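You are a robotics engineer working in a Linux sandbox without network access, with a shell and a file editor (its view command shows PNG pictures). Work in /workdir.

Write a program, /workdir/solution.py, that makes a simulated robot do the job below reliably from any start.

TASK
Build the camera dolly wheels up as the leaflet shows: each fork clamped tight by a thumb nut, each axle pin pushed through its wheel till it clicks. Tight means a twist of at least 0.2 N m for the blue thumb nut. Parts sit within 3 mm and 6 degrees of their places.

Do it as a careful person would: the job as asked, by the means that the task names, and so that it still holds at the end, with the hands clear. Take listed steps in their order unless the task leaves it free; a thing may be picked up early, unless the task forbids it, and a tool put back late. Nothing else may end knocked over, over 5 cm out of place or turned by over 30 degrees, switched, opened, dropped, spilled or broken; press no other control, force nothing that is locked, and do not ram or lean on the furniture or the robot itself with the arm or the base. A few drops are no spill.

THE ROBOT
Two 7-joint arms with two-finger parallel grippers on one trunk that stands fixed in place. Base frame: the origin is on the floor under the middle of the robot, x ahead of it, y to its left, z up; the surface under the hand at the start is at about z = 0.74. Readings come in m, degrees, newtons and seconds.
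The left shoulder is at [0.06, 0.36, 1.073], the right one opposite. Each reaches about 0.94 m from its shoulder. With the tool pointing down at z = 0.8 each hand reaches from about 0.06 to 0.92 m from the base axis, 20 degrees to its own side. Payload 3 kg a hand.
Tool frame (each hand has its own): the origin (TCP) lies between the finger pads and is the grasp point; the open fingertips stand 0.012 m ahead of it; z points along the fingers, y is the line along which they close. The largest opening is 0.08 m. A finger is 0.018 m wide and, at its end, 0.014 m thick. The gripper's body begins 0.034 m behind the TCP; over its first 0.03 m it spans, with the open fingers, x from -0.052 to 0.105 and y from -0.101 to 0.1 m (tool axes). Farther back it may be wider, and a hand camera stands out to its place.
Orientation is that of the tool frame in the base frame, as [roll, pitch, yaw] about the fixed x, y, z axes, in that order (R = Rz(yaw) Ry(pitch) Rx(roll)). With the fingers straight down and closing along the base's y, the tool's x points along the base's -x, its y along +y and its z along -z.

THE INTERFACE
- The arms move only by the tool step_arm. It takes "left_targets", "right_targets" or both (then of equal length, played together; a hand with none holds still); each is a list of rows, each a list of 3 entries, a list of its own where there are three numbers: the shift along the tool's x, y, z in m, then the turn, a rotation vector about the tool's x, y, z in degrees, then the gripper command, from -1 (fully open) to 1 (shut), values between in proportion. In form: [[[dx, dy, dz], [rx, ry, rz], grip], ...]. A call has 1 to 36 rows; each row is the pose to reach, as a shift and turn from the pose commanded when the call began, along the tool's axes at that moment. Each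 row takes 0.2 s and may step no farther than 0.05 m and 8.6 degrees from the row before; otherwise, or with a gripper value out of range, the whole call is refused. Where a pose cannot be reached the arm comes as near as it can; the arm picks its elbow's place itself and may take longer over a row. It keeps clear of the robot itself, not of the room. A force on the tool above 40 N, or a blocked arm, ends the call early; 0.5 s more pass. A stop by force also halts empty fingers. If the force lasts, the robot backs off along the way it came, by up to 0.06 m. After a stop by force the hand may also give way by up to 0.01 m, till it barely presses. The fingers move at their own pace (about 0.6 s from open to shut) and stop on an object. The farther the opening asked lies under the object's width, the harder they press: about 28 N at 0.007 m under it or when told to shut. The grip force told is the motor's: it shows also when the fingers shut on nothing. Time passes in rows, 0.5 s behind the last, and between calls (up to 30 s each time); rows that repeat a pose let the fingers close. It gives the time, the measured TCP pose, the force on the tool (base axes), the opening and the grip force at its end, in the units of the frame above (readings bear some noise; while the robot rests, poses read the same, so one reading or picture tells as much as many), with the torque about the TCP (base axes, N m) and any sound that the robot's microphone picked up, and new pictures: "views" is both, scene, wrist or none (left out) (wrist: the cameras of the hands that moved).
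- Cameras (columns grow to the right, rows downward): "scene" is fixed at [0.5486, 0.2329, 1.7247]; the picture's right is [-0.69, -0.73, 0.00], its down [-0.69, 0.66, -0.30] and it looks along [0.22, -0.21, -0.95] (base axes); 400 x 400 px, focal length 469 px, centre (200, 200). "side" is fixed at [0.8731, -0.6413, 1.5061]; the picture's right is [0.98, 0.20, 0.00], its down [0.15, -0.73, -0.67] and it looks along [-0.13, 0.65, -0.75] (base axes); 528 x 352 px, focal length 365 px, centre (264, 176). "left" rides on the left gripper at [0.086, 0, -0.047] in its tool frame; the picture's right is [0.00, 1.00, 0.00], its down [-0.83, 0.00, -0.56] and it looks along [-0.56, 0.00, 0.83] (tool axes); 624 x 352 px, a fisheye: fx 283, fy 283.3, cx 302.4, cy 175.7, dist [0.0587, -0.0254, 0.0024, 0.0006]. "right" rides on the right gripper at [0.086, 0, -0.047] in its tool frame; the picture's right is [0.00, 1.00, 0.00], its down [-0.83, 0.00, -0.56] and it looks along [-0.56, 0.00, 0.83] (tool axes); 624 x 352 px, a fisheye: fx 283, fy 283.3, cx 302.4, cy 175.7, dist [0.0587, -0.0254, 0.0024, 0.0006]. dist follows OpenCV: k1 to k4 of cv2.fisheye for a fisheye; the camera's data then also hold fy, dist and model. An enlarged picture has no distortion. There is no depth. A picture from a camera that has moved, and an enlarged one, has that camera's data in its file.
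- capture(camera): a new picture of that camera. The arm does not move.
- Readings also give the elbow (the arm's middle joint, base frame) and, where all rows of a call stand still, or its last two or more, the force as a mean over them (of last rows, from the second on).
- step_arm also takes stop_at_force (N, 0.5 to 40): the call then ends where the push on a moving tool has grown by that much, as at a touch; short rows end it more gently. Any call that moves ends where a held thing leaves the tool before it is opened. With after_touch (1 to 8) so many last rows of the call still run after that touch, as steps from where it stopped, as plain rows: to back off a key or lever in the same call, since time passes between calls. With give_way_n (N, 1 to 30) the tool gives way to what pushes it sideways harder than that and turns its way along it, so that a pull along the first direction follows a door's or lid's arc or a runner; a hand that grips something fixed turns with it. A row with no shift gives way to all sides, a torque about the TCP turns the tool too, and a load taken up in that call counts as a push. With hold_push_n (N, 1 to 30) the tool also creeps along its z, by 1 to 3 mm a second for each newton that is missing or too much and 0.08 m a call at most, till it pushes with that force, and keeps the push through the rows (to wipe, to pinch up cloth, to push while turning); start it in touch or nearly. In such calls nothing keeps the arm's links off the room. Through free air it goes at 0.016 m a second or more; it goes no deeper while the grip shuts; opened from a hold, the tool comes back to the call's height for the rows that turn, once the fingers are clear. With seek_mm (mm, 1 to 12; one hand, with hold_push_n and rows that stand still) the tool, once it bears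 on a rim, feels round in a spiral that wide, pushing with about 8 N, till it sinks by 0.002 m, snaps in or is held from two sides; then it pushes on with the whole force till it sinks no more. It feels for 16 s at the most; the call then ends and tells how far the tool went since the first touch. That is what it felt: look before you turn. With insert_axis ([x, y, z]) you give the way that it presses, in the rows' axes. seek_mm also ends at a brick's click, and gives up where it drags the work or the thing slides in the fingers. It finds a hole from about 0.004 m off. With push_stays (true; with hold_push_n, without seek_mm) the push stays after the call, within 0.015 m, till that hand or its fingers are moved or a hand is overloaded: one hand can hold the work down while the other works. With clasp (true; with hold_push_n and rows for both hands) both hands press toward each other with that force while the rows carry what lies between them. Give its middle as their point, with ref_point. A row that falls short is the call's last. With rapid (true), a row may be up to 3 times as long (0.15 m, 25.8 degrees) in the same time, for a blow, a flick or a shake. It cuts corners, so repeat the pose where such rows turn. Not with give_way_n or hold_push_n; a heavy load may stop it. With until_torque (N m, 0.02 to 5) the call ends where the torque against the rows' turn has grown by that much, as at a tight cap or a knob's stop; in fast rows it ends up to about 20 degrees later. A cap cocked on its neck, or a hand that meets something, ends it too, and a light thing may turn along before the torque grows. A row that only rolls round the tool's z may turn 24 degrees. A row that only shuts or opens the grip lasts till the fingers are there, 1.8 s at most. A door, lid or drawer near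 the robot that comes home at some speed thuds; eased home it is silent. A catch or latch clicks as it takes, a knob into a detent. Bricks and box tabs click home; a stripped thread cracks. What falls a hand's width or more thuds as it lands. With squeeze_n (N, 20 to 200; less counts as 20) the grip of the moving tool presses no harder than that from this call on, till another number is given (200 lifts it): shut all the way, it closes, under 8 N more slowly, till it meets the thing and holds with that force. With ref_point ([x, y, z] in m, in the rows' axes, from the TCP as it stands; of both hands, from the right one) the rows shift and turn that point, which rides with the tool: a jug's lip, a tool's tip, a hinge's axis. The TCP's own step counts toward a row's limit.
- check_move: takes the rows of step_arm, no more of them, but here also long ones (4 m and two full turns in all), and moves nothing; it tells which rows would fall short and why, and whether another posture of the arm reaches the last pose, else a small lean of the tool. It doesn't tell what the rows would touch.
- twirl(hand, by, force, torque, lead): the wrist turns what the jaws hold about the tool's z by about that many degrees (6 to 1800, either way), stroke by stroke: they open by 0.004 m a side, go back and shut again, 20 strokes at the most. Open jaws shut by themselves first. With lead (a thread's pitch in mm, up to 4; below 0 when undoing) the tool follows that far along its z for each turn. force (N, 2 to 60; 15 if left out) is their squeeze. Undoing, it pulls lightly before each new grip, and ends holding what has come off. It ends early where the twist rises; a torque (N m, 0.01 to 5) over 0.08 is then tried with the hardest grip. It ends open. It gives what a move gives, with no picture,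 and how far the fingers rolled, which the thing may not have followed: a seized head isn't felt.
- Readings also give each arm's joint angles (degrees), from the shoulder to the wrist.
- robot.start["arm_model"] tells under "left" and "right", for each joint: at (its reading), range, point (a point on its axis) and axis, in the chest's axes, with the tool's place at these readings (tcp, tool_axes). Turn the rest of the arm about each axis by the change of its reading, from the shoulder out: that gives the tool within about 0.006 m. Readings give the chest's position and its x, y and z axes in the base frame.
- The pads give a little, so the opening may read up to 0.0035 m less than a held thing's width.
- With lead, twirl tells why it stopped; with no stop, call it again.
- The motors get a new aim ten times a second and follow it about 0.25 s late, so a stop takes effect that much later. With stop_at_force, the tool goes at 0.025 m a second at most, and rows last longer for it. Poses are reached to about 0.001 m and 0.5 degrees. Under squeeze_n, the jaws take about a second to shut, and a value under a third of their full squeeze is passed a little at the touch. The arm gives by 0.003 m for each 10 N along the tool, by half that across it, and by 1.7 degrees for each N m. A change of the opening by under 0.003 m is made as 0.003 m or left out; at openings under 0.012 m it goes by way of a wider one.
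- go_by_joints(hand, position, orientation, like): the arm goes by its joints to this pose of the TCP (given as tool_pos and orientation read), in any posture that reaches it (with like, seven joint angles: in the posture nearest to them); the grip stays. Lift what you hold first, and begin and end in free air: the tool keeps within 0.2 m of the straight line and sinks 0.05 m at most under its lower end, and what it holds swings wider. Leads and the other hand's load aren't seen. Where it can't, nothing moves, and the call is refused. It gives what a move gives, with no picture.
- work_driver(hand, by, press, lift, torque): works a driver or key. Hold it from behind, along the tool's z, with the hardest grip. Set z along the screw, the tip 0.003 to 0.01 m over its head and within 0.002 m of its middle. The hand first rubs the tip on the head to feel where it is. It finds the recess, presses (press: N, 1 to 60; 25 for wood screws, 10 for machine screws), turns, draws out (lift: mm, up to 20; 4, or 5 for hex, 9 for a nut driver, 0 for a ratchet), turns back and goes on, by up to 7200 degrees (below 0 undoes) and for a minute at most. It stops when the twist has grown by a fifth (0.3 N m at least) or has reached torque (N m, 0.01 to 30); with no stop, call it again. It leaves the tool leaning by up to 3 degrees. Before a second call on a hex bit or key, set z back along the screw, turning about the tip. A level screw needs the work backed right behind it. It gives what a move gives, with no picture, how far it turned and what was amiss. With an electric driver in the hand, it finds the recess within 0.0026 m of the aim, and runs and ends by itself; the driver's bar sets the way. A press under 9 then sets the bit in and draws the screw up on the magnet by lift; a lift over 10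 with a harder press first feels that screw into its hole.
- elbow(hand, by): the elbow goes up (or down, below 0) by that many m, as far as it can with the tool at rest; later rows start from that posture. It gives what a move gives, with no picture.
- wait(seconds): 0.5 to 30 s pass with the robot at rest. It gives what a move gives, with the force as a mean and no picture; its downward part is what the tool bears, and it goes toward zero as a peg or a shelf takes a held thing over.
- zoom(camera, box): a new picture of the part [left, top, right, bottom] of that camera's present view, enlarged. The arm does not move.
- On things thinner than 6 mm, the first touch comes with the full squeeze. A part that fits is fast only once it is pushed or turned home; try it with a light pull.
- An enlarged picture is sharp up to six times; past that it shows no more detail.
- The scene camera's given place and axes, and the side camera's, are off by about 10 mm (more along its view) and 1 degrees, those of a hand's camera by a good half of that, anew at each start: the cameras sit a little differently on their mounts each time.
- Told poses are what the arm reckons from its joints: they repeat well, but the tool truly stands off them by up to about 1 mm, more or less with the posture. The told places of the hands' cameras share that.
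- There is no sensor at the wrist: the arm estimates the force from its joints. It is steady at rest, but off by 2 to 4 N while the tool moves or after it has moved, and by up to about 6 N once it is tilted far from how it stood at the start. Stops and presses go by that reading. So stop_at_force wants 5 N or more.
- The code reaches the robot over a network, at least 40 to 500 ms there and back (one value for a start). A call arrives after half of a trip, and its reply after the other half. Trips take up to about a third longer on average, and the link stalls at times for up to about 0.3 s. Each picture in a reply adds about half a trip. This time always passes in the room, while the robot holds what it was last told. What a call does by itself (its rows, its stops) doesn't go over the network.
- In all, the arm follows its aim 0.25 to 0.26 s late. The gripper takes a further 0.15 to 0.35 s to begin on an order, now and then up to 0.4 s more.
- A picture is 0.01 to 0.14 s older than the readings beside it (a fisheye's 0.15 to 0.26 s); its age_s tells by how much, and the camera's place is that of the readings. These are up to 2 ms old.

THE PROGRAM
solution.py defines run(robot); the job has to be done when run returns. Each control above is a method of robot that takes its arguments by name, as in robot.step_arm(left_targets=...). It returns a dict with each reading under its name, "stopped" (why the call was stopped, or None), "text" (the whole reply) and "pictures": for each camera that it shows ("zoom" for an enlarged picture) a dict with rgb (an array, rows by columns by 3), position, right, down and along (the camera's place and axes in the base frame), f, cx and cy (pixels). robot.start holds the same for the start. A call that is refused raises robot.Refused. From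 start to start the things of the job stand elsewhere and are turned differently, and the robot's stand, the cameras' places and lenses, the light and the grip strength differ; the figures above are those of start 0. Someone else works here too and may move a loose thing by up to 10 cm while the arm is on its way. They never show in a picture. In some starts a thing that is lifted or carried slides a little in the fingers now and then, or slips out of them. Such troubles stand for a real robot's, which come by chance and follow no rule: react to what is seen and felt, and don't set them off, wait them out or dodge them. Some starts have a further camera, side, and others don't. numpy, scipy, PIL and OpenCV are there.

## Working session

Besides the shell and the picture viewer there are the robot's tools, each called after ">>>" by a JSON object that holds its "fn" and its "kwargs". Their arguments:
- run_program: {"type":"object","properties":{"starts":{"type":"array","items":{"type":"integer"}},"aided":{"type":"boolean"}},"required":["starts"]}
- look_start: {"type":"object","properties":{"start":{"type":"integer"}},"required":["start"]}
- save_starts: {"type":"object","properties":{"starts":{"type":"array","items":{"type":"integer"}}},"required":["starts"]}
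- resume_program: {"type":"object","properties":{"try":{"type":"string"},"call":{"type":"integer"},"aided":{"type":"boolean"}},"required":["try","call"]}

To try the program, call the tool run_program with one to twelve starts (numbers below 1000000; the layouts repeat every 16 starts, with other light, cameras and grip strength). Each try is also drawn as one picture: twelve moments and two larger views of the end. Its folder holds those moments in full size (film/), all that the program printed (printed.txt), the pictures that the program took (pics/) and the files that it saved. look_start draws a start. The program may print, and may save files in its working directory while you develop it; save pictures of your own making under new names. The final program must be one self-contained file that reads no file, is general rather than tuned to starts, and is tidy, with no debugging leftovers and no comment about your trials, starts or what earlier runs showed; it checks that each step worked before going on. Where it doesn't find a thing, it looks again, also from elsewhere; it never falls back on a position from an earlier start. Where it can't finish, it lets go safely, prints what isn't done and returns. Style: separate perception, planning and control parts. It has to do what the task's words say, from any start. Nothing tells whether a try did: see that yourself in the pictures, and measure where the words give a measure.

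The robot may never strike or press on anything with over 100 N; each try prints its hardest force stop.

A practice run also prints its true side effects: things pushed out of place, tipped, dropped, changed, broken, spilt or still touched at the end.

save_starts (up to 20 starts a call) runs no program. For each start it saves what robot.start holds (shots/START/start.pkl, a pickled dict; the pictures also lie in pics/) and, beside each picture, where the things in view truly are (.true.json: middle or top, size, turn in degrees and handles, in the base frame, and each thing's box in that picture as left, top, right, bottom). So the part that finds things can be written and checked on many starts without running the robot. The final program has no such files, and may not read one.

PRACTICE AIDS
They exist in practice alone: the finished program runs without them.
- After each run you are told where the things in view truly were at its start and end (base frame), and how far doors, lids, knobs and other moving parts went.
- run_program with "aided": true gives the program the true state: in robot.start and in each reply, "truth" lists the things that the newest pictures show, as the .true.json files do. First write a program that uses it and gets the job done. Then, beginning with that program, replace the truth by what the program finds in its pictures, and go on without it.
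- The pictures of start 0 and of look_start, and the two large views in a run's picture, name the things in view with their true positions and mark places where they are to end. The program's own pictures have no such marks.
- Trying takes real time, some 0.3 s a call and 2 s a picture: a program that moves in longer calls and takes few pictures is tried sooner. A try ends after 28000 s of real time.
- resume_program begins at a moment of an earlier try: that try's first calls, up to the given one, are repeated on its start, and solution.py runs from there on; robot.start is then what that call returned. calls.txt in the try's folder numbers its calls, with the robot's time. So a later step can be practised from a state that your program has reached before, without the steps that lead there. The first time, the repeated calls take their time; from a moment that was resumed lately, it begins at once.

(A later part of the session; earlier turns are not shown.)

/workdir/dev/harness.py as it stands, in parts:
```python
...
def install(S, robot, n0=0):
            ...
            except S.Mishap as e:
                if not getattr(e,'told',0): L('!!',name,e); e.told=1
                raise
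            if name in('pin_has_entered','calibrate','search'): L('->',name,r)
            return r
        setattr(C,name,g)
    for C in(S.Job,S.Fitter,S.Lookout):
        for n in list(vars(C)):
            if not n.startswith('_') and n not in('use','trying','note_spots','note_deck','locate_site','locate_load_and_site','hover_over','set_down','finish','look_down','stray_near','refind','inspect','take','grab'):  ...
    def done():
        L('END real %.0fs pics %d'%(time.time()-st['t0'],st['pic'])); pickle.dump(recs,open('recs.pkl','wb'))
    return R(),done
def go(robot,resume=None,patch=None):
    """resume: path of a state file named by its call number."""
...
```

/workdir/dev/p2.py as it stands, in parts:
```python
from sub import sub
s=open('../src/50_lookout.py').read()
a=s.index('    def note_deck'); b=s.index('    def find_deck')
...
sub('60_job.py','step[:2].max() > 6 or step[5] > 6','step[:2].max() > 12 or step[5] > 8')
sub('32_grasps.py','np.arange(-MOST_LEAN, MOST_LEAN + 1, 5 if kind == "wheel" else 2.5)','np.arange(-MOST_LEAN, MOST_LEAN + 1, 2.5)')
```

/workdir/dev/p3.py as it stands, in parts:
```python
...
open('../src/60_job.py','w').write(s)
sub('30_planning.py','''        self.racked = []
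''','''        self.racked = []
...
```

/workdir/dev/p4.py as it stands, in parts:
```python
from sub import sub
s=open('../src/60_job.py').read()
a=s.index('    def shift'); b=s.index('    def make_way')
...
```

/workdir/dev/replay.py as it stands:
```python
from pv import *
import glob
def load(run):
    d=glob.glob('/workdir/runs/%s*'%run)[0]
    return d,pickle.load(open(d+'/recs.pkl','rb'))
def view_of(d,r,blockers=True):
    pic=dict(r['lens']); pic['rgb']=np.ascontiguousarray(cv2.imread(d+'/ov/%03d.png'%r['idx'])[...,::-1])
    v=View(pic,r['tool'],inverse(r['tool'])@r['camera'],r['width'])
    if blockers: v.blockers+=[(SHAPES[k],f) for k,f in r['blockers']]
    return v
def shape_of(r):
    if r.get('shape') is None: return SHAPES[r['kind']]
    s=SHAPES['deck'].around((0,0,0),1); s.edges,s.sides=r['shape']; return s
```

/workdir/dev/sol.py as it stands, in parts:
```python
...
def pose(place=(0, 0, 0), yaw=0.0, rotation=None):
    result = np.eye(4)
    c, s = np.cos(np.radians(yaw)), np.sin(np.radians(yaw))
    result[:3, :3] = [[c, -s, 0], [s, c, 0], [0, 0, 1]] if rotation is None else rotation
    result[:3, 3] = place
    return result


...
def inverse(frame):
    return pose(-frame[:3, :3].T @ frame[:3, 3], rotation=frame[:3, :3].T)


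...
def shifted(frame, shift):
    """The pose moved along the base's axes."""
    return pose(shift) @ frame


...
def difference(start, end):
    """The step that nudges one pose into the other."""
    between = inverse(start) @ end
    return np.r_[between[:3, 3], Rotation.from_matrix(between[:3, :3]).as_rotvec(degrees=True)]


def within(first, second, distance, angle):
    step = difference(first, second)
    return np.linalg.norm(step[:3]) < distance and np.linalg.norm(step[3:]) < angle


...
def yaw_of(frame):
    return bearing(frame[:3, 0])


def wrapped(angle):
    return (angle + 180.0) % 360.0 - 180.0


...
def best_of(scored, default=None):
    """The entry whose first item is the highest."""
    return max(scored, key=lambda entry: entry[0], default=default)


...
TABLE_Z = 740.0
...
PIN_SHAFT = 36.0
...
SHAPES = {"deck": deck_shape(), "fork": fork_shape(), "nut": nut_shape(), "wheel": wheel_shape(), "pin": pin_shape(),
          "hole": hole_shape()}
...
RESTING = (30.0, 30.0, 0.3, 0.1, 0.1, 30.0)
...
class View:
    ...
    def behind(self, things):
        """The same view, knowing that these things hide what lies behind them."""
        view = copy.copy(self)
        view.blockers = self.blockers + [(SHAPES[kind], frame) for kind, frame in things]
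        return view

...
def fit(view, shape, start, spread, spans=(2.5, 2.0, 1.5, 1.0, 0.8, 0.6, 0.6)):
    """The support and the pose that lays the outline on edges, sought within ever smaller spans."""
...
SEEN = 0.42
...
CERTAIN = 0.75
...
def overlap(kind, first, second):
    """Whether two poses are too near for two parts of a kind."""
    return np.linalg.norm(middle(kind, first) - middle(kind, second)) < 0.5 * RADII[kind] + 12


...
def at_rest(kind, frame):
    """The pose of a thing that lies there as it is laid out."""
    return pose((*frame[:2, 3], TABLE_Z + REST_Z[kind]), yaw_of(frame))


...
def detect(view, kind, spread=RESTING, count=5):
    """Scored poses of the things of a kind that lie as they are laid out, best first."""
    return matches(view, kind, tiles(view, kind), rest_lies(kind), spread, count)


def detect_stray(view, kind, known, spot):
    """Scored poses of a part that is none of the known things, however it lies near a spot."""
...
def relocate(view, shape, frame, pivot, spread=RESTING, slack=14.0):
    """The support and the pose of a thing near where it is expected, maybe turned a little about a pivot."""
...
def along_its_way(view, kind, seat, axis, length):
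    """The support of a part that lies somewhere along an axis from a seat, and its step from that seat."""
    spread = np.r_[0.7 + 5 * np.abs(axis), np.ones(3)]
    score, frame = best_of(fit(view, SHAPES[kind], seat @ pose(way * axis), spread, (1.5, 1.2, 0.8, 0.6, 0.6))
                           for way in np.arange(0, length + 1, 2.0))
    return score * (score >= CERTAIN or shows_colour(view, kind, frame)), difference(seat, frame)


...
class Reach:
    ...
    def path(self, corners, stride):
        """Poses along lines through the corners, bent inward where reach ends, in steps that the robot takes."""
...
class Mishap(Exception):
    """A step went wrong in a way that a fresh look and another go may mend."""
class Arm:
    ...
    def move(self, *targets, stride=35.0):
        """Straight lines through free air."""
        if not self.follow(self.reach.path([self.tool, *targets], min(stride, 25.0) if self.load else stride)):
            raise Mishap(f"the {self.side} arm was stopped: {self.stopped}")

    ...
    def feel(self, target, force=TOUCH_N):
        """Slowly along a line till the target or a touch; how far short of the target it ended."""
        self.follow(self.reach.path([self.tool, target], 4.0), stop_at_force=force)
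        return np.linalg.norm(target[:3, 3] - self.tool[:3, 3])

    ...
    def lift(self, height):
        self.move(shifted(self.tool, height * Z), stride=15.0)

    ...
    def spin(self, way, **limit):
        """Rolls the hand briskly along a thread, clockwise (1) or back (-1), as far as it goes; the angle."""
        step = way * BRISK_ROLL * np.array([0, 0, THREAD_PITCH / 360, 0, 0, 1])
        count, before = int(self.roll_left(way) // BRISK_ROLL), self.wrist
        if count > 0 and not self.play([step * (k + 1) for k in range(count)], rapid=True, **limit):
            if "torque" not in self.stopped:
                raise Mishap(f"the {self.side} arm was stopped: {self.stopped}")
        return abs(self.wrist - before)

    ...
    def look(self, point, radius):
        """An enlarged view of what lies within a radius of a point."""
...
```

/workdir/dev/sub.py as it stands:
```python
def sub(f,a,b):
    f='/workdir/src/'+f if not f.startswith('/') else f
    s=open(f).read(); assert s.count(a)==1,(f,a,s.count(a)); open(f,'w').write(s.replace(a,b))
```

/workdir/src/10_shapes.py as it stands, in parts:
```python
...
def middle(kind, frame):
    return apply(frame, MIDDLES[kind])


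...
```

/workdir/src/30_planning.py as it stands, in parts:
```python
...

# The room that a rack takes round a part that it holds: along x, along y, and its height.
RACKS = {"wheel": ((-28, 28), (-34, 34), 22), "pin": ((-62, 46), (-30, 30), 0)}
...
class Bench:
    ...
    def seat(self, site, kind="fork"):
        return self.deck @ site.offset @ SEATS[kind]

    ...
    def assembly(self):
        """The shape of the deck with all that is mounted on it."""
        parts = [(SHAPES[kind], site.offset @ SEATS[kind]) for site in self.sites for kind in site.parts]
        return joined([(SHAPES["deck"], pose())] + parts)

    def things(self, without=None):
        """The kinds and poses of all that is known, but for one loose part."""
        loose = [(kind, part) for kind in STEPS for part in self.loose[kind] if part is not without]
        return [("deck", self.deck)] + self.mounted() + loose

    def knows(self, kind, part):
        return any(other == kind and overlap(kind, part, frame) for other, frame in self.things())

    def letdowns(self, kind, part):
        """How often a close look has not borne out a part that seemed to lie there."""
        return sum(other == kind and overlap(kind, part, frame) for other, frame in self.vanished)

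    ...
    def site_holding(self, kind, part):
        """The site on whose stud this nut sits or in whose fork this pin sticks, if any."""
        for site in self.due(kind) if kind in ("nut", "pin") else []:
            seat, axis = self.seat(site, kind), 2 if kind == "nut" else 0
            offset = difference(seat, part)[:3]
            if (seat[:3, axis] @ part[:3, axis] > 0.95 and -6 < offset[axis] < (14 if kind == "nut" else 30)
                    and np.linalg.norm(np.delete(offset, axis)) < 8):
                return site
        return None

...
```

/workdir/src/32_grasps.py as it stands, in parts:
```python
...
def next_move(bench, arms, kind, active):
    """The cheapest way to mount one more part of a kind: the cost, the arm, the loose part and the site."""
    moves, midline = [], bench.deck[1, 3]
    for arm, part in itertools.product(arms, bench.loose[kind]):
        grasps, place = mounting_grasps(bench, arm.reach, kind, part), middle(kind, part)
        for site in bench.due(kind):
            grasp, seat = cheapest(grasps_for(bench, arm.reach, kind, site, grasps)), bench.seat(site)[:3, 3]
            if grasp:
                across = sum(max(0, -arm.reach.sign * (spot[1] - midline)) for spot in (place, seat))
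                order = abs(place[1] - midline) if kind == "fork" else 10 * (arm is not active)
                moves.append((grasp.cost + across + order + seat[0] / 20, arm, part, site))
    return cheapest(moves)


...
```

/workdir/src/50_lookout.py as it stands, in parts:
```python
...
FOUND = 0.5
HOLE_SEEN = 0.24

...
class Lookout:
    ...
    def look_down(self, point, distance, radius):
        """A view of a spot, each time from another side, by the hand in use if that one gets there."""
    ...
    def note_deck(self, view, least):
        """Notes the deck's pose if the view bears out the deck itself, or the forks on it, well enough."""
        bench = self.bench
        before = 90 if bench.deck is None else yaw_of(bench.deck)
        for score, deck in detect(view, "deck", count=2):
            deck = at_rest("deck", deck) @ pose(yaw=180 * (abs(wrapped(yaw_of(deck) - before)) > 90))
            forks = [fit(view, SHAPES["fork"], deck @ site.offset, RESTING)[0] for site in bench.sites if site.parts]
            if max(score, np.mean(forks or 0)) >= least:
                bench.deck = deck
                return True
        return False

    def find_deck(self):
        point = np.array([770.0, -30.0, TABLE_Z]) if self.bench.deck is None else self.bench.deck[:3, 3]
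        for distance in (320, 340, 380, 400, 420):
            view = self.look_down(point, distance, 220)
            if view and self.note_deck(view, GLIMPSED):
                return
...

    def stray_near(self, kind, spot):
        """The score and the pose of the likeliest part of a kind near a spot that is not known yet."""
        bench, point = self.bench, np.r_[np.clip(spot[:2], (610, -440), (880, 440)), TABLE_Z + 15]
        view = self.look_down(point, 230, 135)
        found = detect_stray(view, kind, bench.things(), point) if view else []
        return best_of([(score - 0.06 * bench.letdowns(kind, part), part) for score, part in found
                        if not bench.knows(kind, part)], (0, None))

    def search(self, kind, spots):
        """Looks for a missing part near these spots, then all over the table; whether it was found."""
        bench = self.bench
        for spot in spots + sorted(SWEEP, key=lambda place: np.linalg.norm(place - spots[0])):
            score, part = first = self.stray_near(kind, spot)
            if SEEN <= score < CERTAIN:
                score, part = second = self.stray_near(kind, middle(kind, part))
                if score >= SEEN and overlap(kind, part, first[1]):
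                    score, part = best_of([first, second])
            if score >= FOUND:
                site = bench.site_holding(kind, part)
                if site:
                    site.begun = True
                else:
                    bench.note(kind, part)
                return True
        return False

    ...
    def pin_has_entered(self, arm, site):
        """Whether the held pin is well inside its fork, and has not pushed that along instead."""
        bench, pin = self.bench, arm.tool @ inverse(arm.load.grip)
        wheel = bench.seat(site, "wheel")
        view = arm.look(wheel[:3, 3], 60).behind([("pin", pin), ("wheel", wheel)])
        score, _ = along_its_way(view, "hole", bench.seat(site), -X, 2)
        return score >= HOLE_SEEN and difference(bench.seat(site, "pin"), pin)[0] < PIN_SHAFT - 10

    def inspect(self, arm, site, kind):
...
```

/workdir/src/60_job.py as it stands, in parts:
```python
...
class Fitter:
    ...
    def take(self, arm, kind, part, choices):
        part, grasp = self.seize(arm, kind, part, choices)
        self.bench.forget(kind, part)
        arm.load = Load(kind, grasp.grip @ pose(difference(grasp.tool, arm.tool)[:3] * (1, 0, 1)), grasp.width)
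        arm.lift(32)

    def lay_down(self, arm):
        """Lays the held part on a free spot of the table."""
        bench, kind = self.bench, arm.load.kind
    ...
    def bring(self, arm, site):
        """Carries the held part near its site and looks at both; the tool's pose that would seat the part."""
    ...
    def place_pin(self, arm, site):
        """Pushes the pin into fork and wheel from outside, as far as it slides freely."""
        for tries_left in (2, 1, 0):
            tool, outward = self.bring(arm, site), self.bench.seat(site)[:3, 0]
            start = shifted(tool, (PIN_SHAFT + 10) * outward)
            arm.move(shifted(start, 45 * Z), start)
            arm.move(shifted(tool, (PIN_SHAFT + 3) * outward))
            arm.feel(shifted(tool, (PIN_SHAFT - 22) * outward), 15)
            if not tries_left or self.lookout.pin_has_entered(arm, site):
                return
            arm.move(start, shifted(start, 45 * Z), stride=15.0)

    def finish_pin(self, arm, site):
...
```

```bash
cd /workdir/dev; python3 - <<'E'
from sub import sub
sub('50_lookout.py','''        """Notes the deck's pose if the view bears out the deck itself, or the forks on it, well enough."""
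        bench = self.bench
        before = 90 if bench.deck is None else yaw_of(bench.deck)
        for score, deck in detect(view, "deck", count=2):
            deck = at_rest("deck", deck) @ pose(yaw=180 * (abs(wrapped(yaw_of(deck) - before)) > 90))
            forks = [fit(view, SHAPES["fork"], deck @ site.offset, RESTING)[0] for site in bench.sites if site.parts]
            if max(score, np.mean(forks or 0)) >= least:
                bench.deck = deck
                return True
        return False

    def find_deck(self):
        point = np.array([770.0, -30.0, TABLE_Z]) if self.bench.deck is None else self.bench.deck[:3, 3]
        for distance in (320, 340, 380, 400, 420):
            view = self.look_down(point, distance, 220)
''','''        """Notes the deck's pose if the view bears it out well enough, with what is mounted on it."""
        bench, shape = self.bench, self.bench.assembly()
        starts = [] if bench.deck is None else [bench.deck]
        before = yaw_of(bench.deck) if starts else 90
        for _, deck in detect(view, "deck", count=2):
            starts.append(at_rest("deck", deck) @ pose(yaw=180 * (abs(wrapped(yaw_of(deck) - before)) > 90)))
        score, deck = best_of((relocate(view, shape, start, start[:3, 3], slack=25) for start in starts), (0, None))
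        if score >= least:
            bench.deck = at_rest("deck", deck)
        return score >= least

    def find_deck(self):
        """Looks for the deck where it was, then from farther off and to either side."""
        point = np.array([770.0, -30.0, TABLE_Z]) if self.bench.deck is None else self.bench.deck[:3, 3]
        for distance, aside in ((320, 0), (340, 0), (400, 0), (380, -110), (380, 110)):
            view = self.look_down(point + aside * Y, distance, 220)
''')
sub('50_lookout.py','''HOLE_SEEN = 0.24''','''HOLE_SEEN = 0.36''')
sub('50_lookout.py','''    def stray_near(self, kind, spot):
        """The score and the pose of the likeliest part of a kind near a spot that is not known yet."""
        bench, point = self.bench, np.r_[np.clip(spot[:2], (610, -440), (880, 440)), TABLE_Z + 15]
        view = self.look_down(point, 230, 135)
        found = detect_stray(view, kind, bench.things(), point) if view else []
        return best_of([(score - 0.06 * bench.letdowns(kind, part), part) for score, part in found
                        if not bench.knows(kind, part)], (0, None))
''','''    def strays_near(self, kind, spot):
        """The scored poses of parts of a kind near a spot that are not known yet."""
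        bench, point = self.bench, np.r_[np.clip(spot[:2], (610, -440), (880, 440)), TABLE_Z + 15]
        view = self.look_down(point, 230, 135)
        found = detect_stray(view, kind, bench.things(), point) if view else []
        return [(score - 0.06 * bench.letdowns(kind, part), part) for score, part in found
                if not bench.knows(kind, part)]
''')
sub('50_lookout.py','''            score, part = first = self.stray_near(kind, spot)
            if SEEN <= score < CERTAIN:
                score, part = second = self.stray_near(kind, middle(kind, part))
                if score >= SEEN and overlap(kind, part, first[1]):
                    score, part = best_of([first, second])
            if score >= FOUND:
                site = bench.site_holding(kind, part)
                if site:
''','''            score, part = first = best_of(self.strays_near(kind, spot), (0, None))
            if SEEN <= score < CERTAIN:
                others = self.strays_near(kind, middle(kind, part))
                again = [entry for entry in others if entry[0] >= SEEN and overlap(kind, entry[1], part)]
                score, part = best_of(again + [first] if again else others, (0, None))
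            if score >= FOUND:
                site = bench.site_holding(kind, part)
                if site and difference(bench.seat(site, kind), part)[0] < PIN_SHAFT - PIN_HOLD:
''')
sub('50_lookout.py','''        """Whether the held pin is well inside its fork, and has not pushed that along instead."""
        bench, pin = self.bench, arm.tool @ inverse(arm.load.grip)
        wheel = bench.seat(site, "wheel")
        view = arm.look(wheel[:3, 3], 60).behind([("pin", pin), ("wheel", wheel)])
        score, _ = along_its_way(view, "hole", bench.seat(site), -X, 2)
        return score >= HOLE_SEEN and difference(bench.seat(site, "pin"), pin)[0] < PIN_SHAFT - 10
''','''        """Whether the fork's hole is seen round the held pin, so that this has not pushed the fork along."""
        pin, wheel = arm.tool @ inverse(arm.load.grip), self.bench.seat(site, "wheel")
        view = arm.look(wheel[:3, 3], 60).behind([("pin", pin), ("wheel", wheel)])
        return along_its_way(view, "hole", self.bench.seat(site), -X, 2)[0] >= HOLE_SEEN
''')
sub('30_planning.py','''            offset = difference(seat, part)[:3]
            if (seat[:3, axis] @ part[:3, axis] > 0.95 and -6 < offset[axis] < (14 if kind == "nut" else 30)
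                    and np.linalg.norm(np.delete(offset, axis)) < 8):
                return site
''','''            offset, (out, aside) = difference(seat, part)[:3], (14, 8) if kind == "nut" else (PIN_SHAFT, 13)
            if (seat[:3, axis] @ part[:3, axis] > 0.92 and -6 < offset[axis] < out
                    and np.linalg.norm(np.delete(offset, axis)) < aside):
                return site
''')
sub('30_planning.py','''# The room that a rack''','''# A pin that is not this deep in its fork hangs by its tip.
PIN_HOLD = 15.0

# The room that a rack''')
sub('32_grasps.py','''    moves, midline = [], bench.deck[1, 3]
    for arm, part in itertools.product(arms, bench.loose[kind]):
''','''    moves, midline = [], bench.deck[1, 3]
    blocking = [part for part in bench.loose[kind] if bench.site_holding(kind, part)]
    for arm, part in itertools.product(arms, blocking or bench.loose[kind]):
''')
sub('60_job.py','''grasp.width)
        arm.lift(32)
''','''grasp.width)
        if kind == "pin" and self.bench.site_holding(kind, part):
            arm.move(shifted(arm.tool, (PIN_HOLD + 6) * part[:3, 0]), stride=10.0)
        arm.lift(32)
''')
sub('60_job.py','''        """Pushes the pin into fork and wheel from outside, as far as it slides freely."""
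        for tries_left in (2, 1, 0):
            tool, outward = self.bring(arm, site), self.bench.seat(site)[:3, 0]
''','''        """Pushes the pin into fork and wheel from outside, as far as it slides freely.

        A pin that misses the hole shoves the deck, so a deep push that has moved nothing also proves the aim.
        """
        last_deep = None
        for _ in range(4):
            tool, outward = self.bring(arm, site), self.bench.seat(site)[:3, 0]
            proven = last_deep is not None and within(last_deep, tool, 4.0, 4.0)
''')
sub('60_job.py','''            arm.feel(shifted(tool, (PIN_SHAFT - 22) * outward), 15)
            if not tries_left or self.lookout.pin_has_entered(arm, site):
                return
            arm.move(start, shifted(start, 45 * Z), stride=15.0)
''','''            deep = arm.feel(shifted(tool, (PIN_SHAFT - PIN_HOLD - 7) * outward), 15) < 6
            if deep and (proven or self.lookout.pin_has_entered(arm, site)):
                return
            last_deep = tool if deep else None
            arm.move(start, shifted(start, 45 * Z), stride=15.0)
        raise Mishap(f"the pin does not go into the fork at the {site.name} site")
''')
E
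sed -i "s/'stray_near'/'strays_near'/" harness.py; cd ..; ./build.sh; awk 'length>120' src/*.py; for r in 037_start59 037_start60 037_start61 037_start62; do echo $r; grep -B4 -A14 "pin_has_entered False" runs/$r/log.txt | grep -E "held_pose|relocate|stop_at_force=15|hole" | sed -E 's/ +/ /g' | cut -c1-170; done
```

```text
037_start59
1252.0 #575 l 8 stop_at_force=15 [733.1 123.8 788.7] hd-85/4 F [-0.1 3.2 0.6] Tz -0.11 w14.4/39 j7 -56.4 
1252.0 #576 along_its_way p80 hole 0.15 [-0.2 -0.1 -0. 0.1 0. -0.1]
1256.3 #579 held_pose p81 pin 0.78 [-0. 0. 0.1 -0. -0.3 -0.2] at [737.3 67.6 830.5] 94.2 col1
1256.3 #579 relocate p81 fork 0.73 [-0. -0.2 0. -0. 0. -0.4] at [740.9 29.7 748. ] 94.1 
1262.9 #582 l 8 stop_at_force=15 [734.1 123.8 787.5] hd-85/4 F [-0.6 4.7 -1.2] Tz 0.05 w14.4/39 j7 -56.9 
1262.9 #583 along_its_way p82 hole 0.26 [ 0.2 0. 0. -0. -0.1 0.1]
037_start60
1291.2 #596 l 8 stop_at_force=15 [586.4 81.6 786.3] hd-81/0 F [-0.3 -0.3 0.5] Tz -0.08 w14.6/35 j7 -73.1 TOUCH5 
1291.2 #597 along_its_way p86 hole 0.12 [-2.4 -0. -0. 0. 0. -0. ]
1295.2 #600 held_pose p87 pin 0.77 [-0. 0.2 -1.9 0. 0.1 0. ] at [597.1 5.9 826.7] 98.5 col1
1295.2 #600 relocate p87 fork 0.75 [-5.5 0.1 0.1 0. -0. 0.7] at [603.2 -33.7 748.1] 99.4 
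1301.7 #603 l 8 stop_at_force=15 [588.1 59.4 789. ] hd-80/0 F [-3.7 6.6 1. ] Tz -0.09 w14.6/35 j7 -69.0 
1301.7 #604 along_its_way p88 hole 0.92 [-0.4 0.1 0. -0.1 0. 0.3]
037_start61
1161.4 #577 l 8 stop_at_force=15 [720.3 100.2 786.8] hd-76/0 F [-2.2 2.8 1.1] Tz -0.33 w14.4/44 j7 -42.6 
1161.4 #578 along_its_way p80 hole 0.23 [ 0.1 -0.1 0. 0.1 -0.1 -0.2]
1165.4 #581 held_pose p81 pin 0.75 [-0. 0. -0. 0. -0.2 0.1] at [733. 42.2 827.7] 103.6 col1
1165.4 #581 relocate p81 fork 0.74 [ 0.1 -0.2 0. -0. 0. 0.1] at [742.1 8.1 748. ] 103.7 
1171.3 #584 l 8 stop_at_force=15 [720.3 99.8 786.9] hd-76/0 F [-2.2 4.1 2.7] Tz -0.27 w14.4/44 j7 -43.1 
1171.3 #585 along_its_way p82 hole 0.25 [ 0.2 -0.1 -0. 0.1 0. -0.1]
037_start62
1746.8 #705 r 8 stop_at_force=15 [ 684.7 -176.2 786.3] hd71/0 F [ 0. -6.4 0.5] Tz -0.02 w14.4/27 j7 -53.8 
1746.8 #706 along_its_way p97 hole 0.22 [-2.3 0.1 0. -0.1 -0. 0.2]
1751.2 #709 held_pose p98 pin 0.76 [-0. 0.1 -0.4 0. 2.2 -0.1] at [ 703. -117.9 827.9] -108.9 col1
1751.2 #709 relocate p98 fork 0.80 [-5.9 -0.3 0. 0. 0. 1.1] at [715.6 -78.7 748. ] -107.8 
1757.7 #712 r 8 stop_at_force=15 [ 688.5 -170.2 786.7] hd72/2 F [ 0.3 -7.5 2.3] Tz 0.06 w14.4/27 j7 -53.1 
1757.7 #713 along_its_way p99 hole 0.24 [-2.3 0.1 -0. -0.1 0. 0.3]
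1762.0 #716 held_pose p100 pin 0.86 [ 0. 0.1 0.1 0. 0.5 -0.1] at [ 704.3 -110. 826.7] -107.7 col1
1762.0 #716 relocate p100 fork 0.65 [-4.8 0.1 -0. 0. 0. 0.2] at [717.1 -74.2 748. ] -107.6 
1768.9 #719 r 8 stop_at_force=15 [ 688.8 -165.6 787.2] hd73/3 F [-0.8 -7.4 1.2] Tz 0.09 w14.4/27 j7 -52.8 
1776.1 #723 relocate p101 fork 0.84 [0.1 0.9 0.1 0. 0. 0.2] at [717.9 -74.5 748.1] -107.4 
```

```bash
cd /workdir; cat runs/037_start51/printed.txt; grep -E "along_its_way.* nut|until_torque|screw_nut|!!|advance" runs/037_start51/log.txt | sed -E 's/ +/ /g; s/stopped in row ([0-9]+).*/STOP\1/; s/rapid=True //' | cut -c1-150 | sed -n 8,120p
```

```text
The nut at the near left site is as tight as the pads get it; its twist was not felt.
Looking again: a nut slipped from the fingers.
Looking again: a nut slipped from the fingers.
 295.0 #128 along_its_way p33 nut 0.84 [-0.2 -0.2 6. 0.1 -0.1 -0. ]
 308.2 #133 == screw_nut left 6.0
 423.5 #195 l 9 until_torque=0.2 [636.3 28.4 774.8] hd41/0 F [-0.9 -1.2 -0.1] Tz 0.08 w25.1/22 j7 58.7 STOP2
 428.3 #199 l 10 until_torque=0.2 [635.3 28.2 774.2] hd18/0 F [-2.7 -2.6 -0.6] Tz 0.02 w25.1/20 j7 39.3 STOP4
 434.7 #203 l 10 until_torque=0.2 [636.2 28.1 774. ] hd172/1 F [-0.4 -1.4 0.7] Tz -0.15 w25.4/21 j7 -140.1 
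 442.4 #207 l 9 until_torque=0.2 [636.2 28.4 773.9] hd172/1 F [-0.5 -0.2 -0.9] Tz 0.08 w25.4/21 j7 -139.3 
 449.2 #211 l 9 until_torque=0.2 [636.1 28.8 774.4] hd-6/1 F [-0.4 1.4 0.5] Tz -0.02 w25.1/21 j7 19.3 STOP4
 456.4 #215 l 10 until_torque=0.2 [636.5 29.1 774.2] hd174/1 F [ 1.6 -1.7 0.4] Tz -0.02 w25.4/20 j7 -137.5 
 464.0 #220 along_its_way p34 nut 0.83 [-0.1 0.1 0.3 -0. -0.1 -0. ]
 472.2 #224 == screw_nut left 0.3
 548.7 #262 l 10 until_torque=0.2 [637.1 29.8 773.3] hd147/0 F [-0.8 -0.7 -0.2] Tz 0.03 w25.1/21 j7 -161.0 
 555.1 #266 l 10 until_torque=0.2 [637. 29.2 774. ] hd35/0 F [-3.2 -1.9 -0.1] Tz 0.23 w25.1/21 j7 56.1 STOP2
 560.5 #270 l 10 until_torque=0.2 [637.8 29.8 774. ] hd-12/0 F [-0.5 0.7 -0.1] Tz 0.14 w25.1/21 j7 15.9 STOP4
 565.9 #274 l 10 until_torque=0.2 [637.4 29.6 773.9] hd11/0 F [ 0.3 0.1 -0.1] Tz -0.05 w24.8/21 j7 35.8 STOP3
 571.2 #278 l 10 until_torque=0.2 [636.7 29.8 773.6] hd29/0 F [-1.6 -2. 0.4] Tz -0.01 w25.4/21 j7 52.6 STOP3
 576.4 #282 l 11 until_torque=0.2 [636.7 29.6 773.6] hd30/1 F [-1.8 -1.7 0. ] Tz 0.07 w25.1/21 j7 53.6 STOP3
 583.6 #287 along_its_way p35 nut 0.81 [-0.1 0.1 0.3 -0. -0.1 -0. ]
 583.6 #287 ==== advance [2, 1, 1, 1] deck [679.3 -35.4] 72.2
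 598.3 #295 !! bring a nut slipped from the fingers
 600.7 #297 ==== advance [2, 1, 1, 1] deck [679.2 -33.9] 73.0
 619.0 #301 ==== advance [2, 1, 1, 1] deck [679.2 -33.9] 73.0
 633.8 #307 !! mount a nut slipped from the fingers
 638.0 #310 ==== advance [2, 1, 1, 1] deck [680.1 -32.9] 72.9
 654.0 #313 ==== advance [2, 1, 1, 1] deck [680.1 -32.9] 72.9
 694.4 #331 along_its_way p45 nut 0.79 [ 0.6 0.2 6.7 -0.3 0.3 -0. ]
 707.3 #336 == screw_nut right 6.7
 832.1 #402 r 9 until_torque=0.2 [606.3 -64.4 773.5] hd-178/0 F [ 0.4 -1.5 0. ] Tz 0.36 w25.1/21 j7 -138.4 STOP2
 838.4 #406 r 11 until_torque=0.2 [607. -65. 773.6] hd96/0 F [-1.5 -1.9 -0.7] Tz 0.18 w25.1/21 j7 -65.2 STOP6
 846.1 #410 r 10 until_torque=0.2 [607.1 -65.4 773.1] hd-33/0 F [-0.2 -1.6 -1.7] Tz 0.2 w25.1/21 j7 45.1 
 852.3 #414 r 10 until_torque=0.2 [606.7 -65. 773.3] hd139/0 F [-1.7 -1.4 1.6] Tz 0.18 w24.8/20 j7 -101.7 STOP3
 857.8 #418 r 10 until_torque=0.2 [606.7 -65. 773.5] hd163/1 F [-0.4 0.9 -0.2] Tz 0.13 w25.1/21 j7 -121.9 STOP3
 862.5 #422 r 10 until_torque=0.2 [606.8 -65.3 773.2] hd-152/1 F [ 0. 1.4 -2.3] Tz 0.18 w25.1/21 j7 -160.8 STOP2
 869.0 #427 along_its_way p46 nut 0.86 [-0.2 0. -0.6 0. -0. -0. ]
 876.9 #431 == screw_nut right -0.6
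 940.1 #465 r 9 until_torque=0.2 [605.6 -65.5 773.7] hd176/0 F [ 1.5 0.7 -2.3] Tz 0.18 w24.8/21 j7 -131.6 STOP2
 944.8 #469 r 10 until_torque=0.2 [604.8 -64.9 774. ] hd-138/0 F [-0.2 0.8 -1.1] Tz 0.19 w24.8/21 j7 -171.4 STOP2
 950.1 #473 along_its_way p47 nut 0.87 [-0.1 0.1 -0.5 0. -0. -0. ]
 950.1 #473 ==== advance [2, 2, 1, 1] deck [678.6 -43.8] 65.8
 984.5 #487 ==== advance [2, 2, 1, 1] deck [678.6 -43.8] 65.8
 989.9 #490 ==== advance [2, 2, 1, 1] deck [678.6 -43.8] 65.8
1026.0 #508 along_its_way p53 nut 0.80 [ 0.4 0.1 5.9 -0.2 0.1 0. ]
1038.7 #513 == screw_nut right 5.9
1155.6 #575 r 9 until_torque=0.2 [ 710.9 -116.7 772.6] hd95/0 F [ 0. 0. -1.1] Tz 0.16 w24.8/21 j7 -65.4 STOP5
1160.6 #579 r 11 until_torque=0.2 [ 710.7 -117. 773. ] hd-152/1 F [-0.7 -1.2 -0.6] Tz 0.21 w25.4/20 j7 -166.6 STOP2
1166.6 #583 r 11 until_torque=0.2 [ 710.8 -117.1 773.4] hd-129/1 F [-1.5 -1.9 -2.5] Tz 0.16 w24.8/20 j7 -188.3 STOP2
1172.3 #587 along_its_way p54 nut 0.85 [-0.2 0. 0.2 0.1 -0.1 -0. ]
1172.3 #587 ==== advance [2, 2, 1, 2] deck [683.7 -43.6] 59.8
1200.1 #599 ==== advance [2, 2, 1, 2] deck [674.2 -19.4] 68.9
1249.7 #622 along_its_way p62 nut 0.85 [ 0. -0.1 6.9 -0. -0. -0. ]
1263.2 #627 == screw_nut left 6.9
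1394.2 #693 l 10 until_torque=0.2 [748.9 5.4 774.1] hd31/0 F [-0.5 -1.6 -0.5] Tz 0.09 w25.4/21 j7 53.1 STOP2
1399.0 #697 l 11 until_torque=0.2 [748.8 5.7 774.1] hd76/0 F [-3.2 -0.1 -0.6] Tz 0.0 w25.1/21 j7 96.4 STOP2
1405.2 #701 along_its_way p63 nut 0.80 [-0.3 0.2 -0.4 -0.2 -0.2 -0. ]
1405.2 #701 ==== advance [2, 2, 2, 2] deck [675.1 -17.7] 67.6
1433.9 #717 ==== advance [2, 3, 2, 2] deck [671.5 -12.6] 67.3
1457.1 #732 ==== advance [2, 3, 2, 3] deck [673.5 -14.6] 64.6
1484.4 #748 ==== advance [3, 3, 2, 3] deck [671.9 -15.1] 64.6
1510.9 #764 ==== advance [3, 3, 3, 3] deck [675.9 -17.1] 67.6
1555.6 #789 ==== advance [4, 3, 3, 3] deck [672.5 -12.6] 64.4
1608.5 #816 ==== advance [4, 4, 3, 3] deck [670.4 -10.3] 67.5
1654.1 #841 ==== advance [4, 4, 3, 4] deck [672.2 -16.1] 64.7
```

```bash
cd /workdir/dev; cat > t_hole.py <<'E'
from replay import *
for run in sorted(glob.glob('/workdir/runs/037_*')):
    name=run.split('/')[-1]; d,recs=load(name); out=[]
    for r in recs:
        if r['kind']=='hole' and r['result'][0]<.5:
            v=view_of(d,r); a=[along_its_way(v,'hole',r['args'][0],-X,l) for l in(2,6)]
            far=max(along_its_way(v,'hole',r['args'][0]@pose((0,y,z)),-X,6)[0] for y,z in((4,0),(-4,0)))
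            out.append('p%d %.2f %.2f@%.1f far%.2f'%(r['idx'],a[0][0],a[1][0],a[1][1][0],far))
    print(name,' | '.join(out))
E
python3 t_hole.py
```

```text
037_start49 p69 0.44 0.44@0.5 far0.14
037_start51 
037_start52 p94 0.46 0.46@0.3 far0.08
037_start53 p64 0.00 0.00@0.0 far0.25 | p73 0.38 0.38@-1.8 far0.24 | p89 0.44 0.44@0.8 far0.04 | p97 0.11 0.15@-6.1 far0.35 | p101 0.18 0.18@0.3 far0.26 | p112 0.32 0.32@-0.5 far0.30
037_start54 p73 0.40 0.40@0.4 far0.08 | p88 0.37 0.37@0.7 far0.10
037_start56 
037_start57 p59 0.42 0.42@0.7 far0.06 | p74 0.46 0.46@0.3 far0.04
037_start58 
037_start59 p70 0.34 0.34@0.2 far0.17 | p75 0.39 0.39@0.0 far0.09 | p80 0.15 0.15@-0.2 far0.06 | p82 0.26 0.26@0.2 far0.06
037_start60 p86 0.12 0.31@-6.0 far0.17
037_start61 p70 0.39 0.39@0.3 far0.08 | p75 0.41 0.41@0.3 far0.06 | p80 0.23 0.23@0.1 far0.05 | p82 0.25 0.25@0.2 far0.05
037_start62 p79 0.41 0.41@0.2 far0.16 | p84 0.31 0.31@-0.2 far0.13 | p97 0.22 0.28@-3.5 far0.20 | p99 0.24 0.24@-5.6 far0.24
```

```bash
cd /workdir/dev; python3 - <<'E'
from sub import sub
sub('60_job.py','within(last_deep, tool, 4.0, 4.0)','within(last_deep, tool, 6.5, 4.0)')
E
cd ..; ./build.sh; cat dev/wrapper.py; cat build.sh; ls runs/037_start53/states | sort -n | tr '\n' ' '; sed -n 548,556p runs/037_start53/calls.txt
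python3 - <<'E'
import pickle,sys,numpy as np
sys.path.insert(0,'/workdir/dev'); import sol
d=pickle.load(open('/workdir/runs/037_start53/states/556.pkl','rb'))
print([ (p[:3,3].round()) for p in d['loose']['pin']], d['sites'], d['spots'], d['grips'])
E
cat > solution.py <<'E'
import sys; sys.path.insert(0,'/workdir/dev')
import harness
def run(robot):
    harness.go(robot, resume='/workdir/runs/037_start53/states/556.pkl')
E
```

```text
import sys; sys.path.insert(0,'/workdir/dev')
import harness
def run(robot): harness.go(robot)
#!/bin/bash
cd /workdir; cat src/[0-9]*.py > dev/sol.py; [ "$1" = "-f" ] && cp dev/sol.py solution.py; true
31.pkl 47.pkl 63.pkl 74.pkl 83.pkl 88.pkl 103.pkl 119.pkl 196.pkl 275.pkl 353.pkl 430.pkl 445.pkl 461.pkl 479.pkl 496.pkl 522.pkl 527.pkl 556.pkl 560.pkl 586.pkl 611.pkl 623.pkl 627.pkl 670.pkl 672.pkl 705.pkl 709.pkl 548 1147.7 s step_arm
549 1147.8 s zoom
550 1153.3 s step_arm
551 1156.0 s step_arm
552 1156.1 s zoom
553 1159.8 s step_arm
554 1160.0 s zoom
555 1173.2 s step_arm
556 1173.3 s zoom
[array([ 768., -302.,  756.]), array([ 801., -276.,  756.]), array([670., 162., 751.])] [(['fork', 'nut', 'wheel'], False), (['fork', 'nut', 'wheel'], False), (['fork', 'nut', 'wheel'], False), (['fork', 'nut', 'wheel'], False)] [array([601.2,  11.2, 843.6]), array([592. ,  10.3, 843.5]), array([596.6 ,  10.75, 843.55])] [-1.0, 0.31500000000000006]
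```

>>> {"fn": "resume_program", "kwargs": {"try": "037_start53", "call": 556}}

```text
start 53: the program ran to its end; ended at 1757 s after 185 calls; force stops 0; side effects: none; picture: runs/038_start53/film.png
truly, at the start (base frame, m): dolly deck middle [0.77, -0.005, 0.75], turned -97.0 degrees; wheel fork middle [0.608, 0.018, 0.761], turned 86.0 degrees; dolly wheel middle [0.886, 0.231, 0.771], turned 161.0 degrees; wheel fork middle [0.618, 0.142, 0.761], turned 83.0 degrees; dolly wheel middle [0.869, 0.185, 0.771], turned 161.0 degrees; wheel fork middle [0.62, -0.109, 0.761], turned -89.0 degrees; dolly wheel middle [0.829, -0.205, 0.771], turned -142.0 degrees; wheel fork middle [0.662, -0.229, 0.761], turned -100.0 degrees; dolly wheel middle [0.861, -0.244, 0.771], turned -142.0 degrees; blue thumb nut middle [0.61, 0.235, 0.748], turned -117.0 degrees; axle pin middle [0.775, 0.249, 0.756], turned -171.0 degrees; blue thumb nut middle [0.658, 0.263, 0.748], turned -100.0 degrees; axle pin middle [0.815, 0.234, 0.756], turned -171.0 degrees; blue thumb nut middle [0.721, -0.4, 0.748], turned -63.0 degrees; axle pin middle [0.762, -0.296, 0.756], turned -113.0 degrees; blue thumb nut middle [0.672, -0.303, 0.748], turned -91.0 degrees
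truly, at the end (base frame, m): dolly deck middle [0.736, -0.102, 0.75], turned -94.0 degrees; wheel fork middle [0.682, -0.02, 0.769], turned -95.0 degrees; dolly wheel middle [0.803, -0.001, 0.779], turned 177.0 degrees; wheel fork middle [0.801, -0.028, 0.769], turned -95.0 degrees; dolly wheel middle [0.683, 0.007, 0.78], turned 178.0 degrees; wheel fork middle [0.671, -0.176, 0.769], turned 89.0 degrees; dolly wheel middle [0.669, -0.203, 0.78], turned -4.0 degrees; wheel fork middle [0.79, -0.185, 0.769], turned 85.0 degrees; dolly wheel middle [0.789, -0.211, 0.78], turned -12.0 degrees; blue thumb nut middle [0.68, -0.048, 0.761], turned -143.0 degrees; axle pin middle [0.794, 0.165, 0.749], turned -110.0 degrees; blue thumb nut middle [0.8, -0.057, 0.761], turned -117.0 degrees; axle pin middle [0.683, 0.013, 0.78], turned 173.0 degrees; blue thumb nut middle [0.673, -0.148, 0.761], turned 100.0 degrees; axle pin middle [0.668, -0.209, 0.78], turned -5.0 degrees; blue thumb nut middle [0.792, -0.157, 0.761], turned 68.0 degrees
Looking again: the pin has swung in the fingers.
Looking again: the pin has swung in the fingers.
Looking again: a pin is no longer where it was.
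Looking again: a pin is no longer where it was.
Looking again: the deck cannot be drawn within reach.
Looking again: the deck cannot be drawn within reach.
Looking again: the deck cannot be drawn within reach.
Looking again: the deck cannot be drawn within reach.
Looking again: the deck cannot be drawn within reach.
Looking again: the deck cannot be drawn within reach.
Looking again: the deck cannot be drawn within reach.
Looking again: the deck cannot be drawn within reach.
Looking again: the deck cannot be drawn within reach.
Looking again: the deck cannot be drawn within reach.
Looking again: the deck cannot be drawn within reach.
Looking again: the deck cannot be drawn within reach.
Looking again: the deck cannot be drawn within reach.
Looking again: the deck cannot be drawn within reach.
Looking again: the deck cannot be drawn within reach.
Looking again: the deck cannot be drawn within reach.
Not done at the far left site: pin.
```

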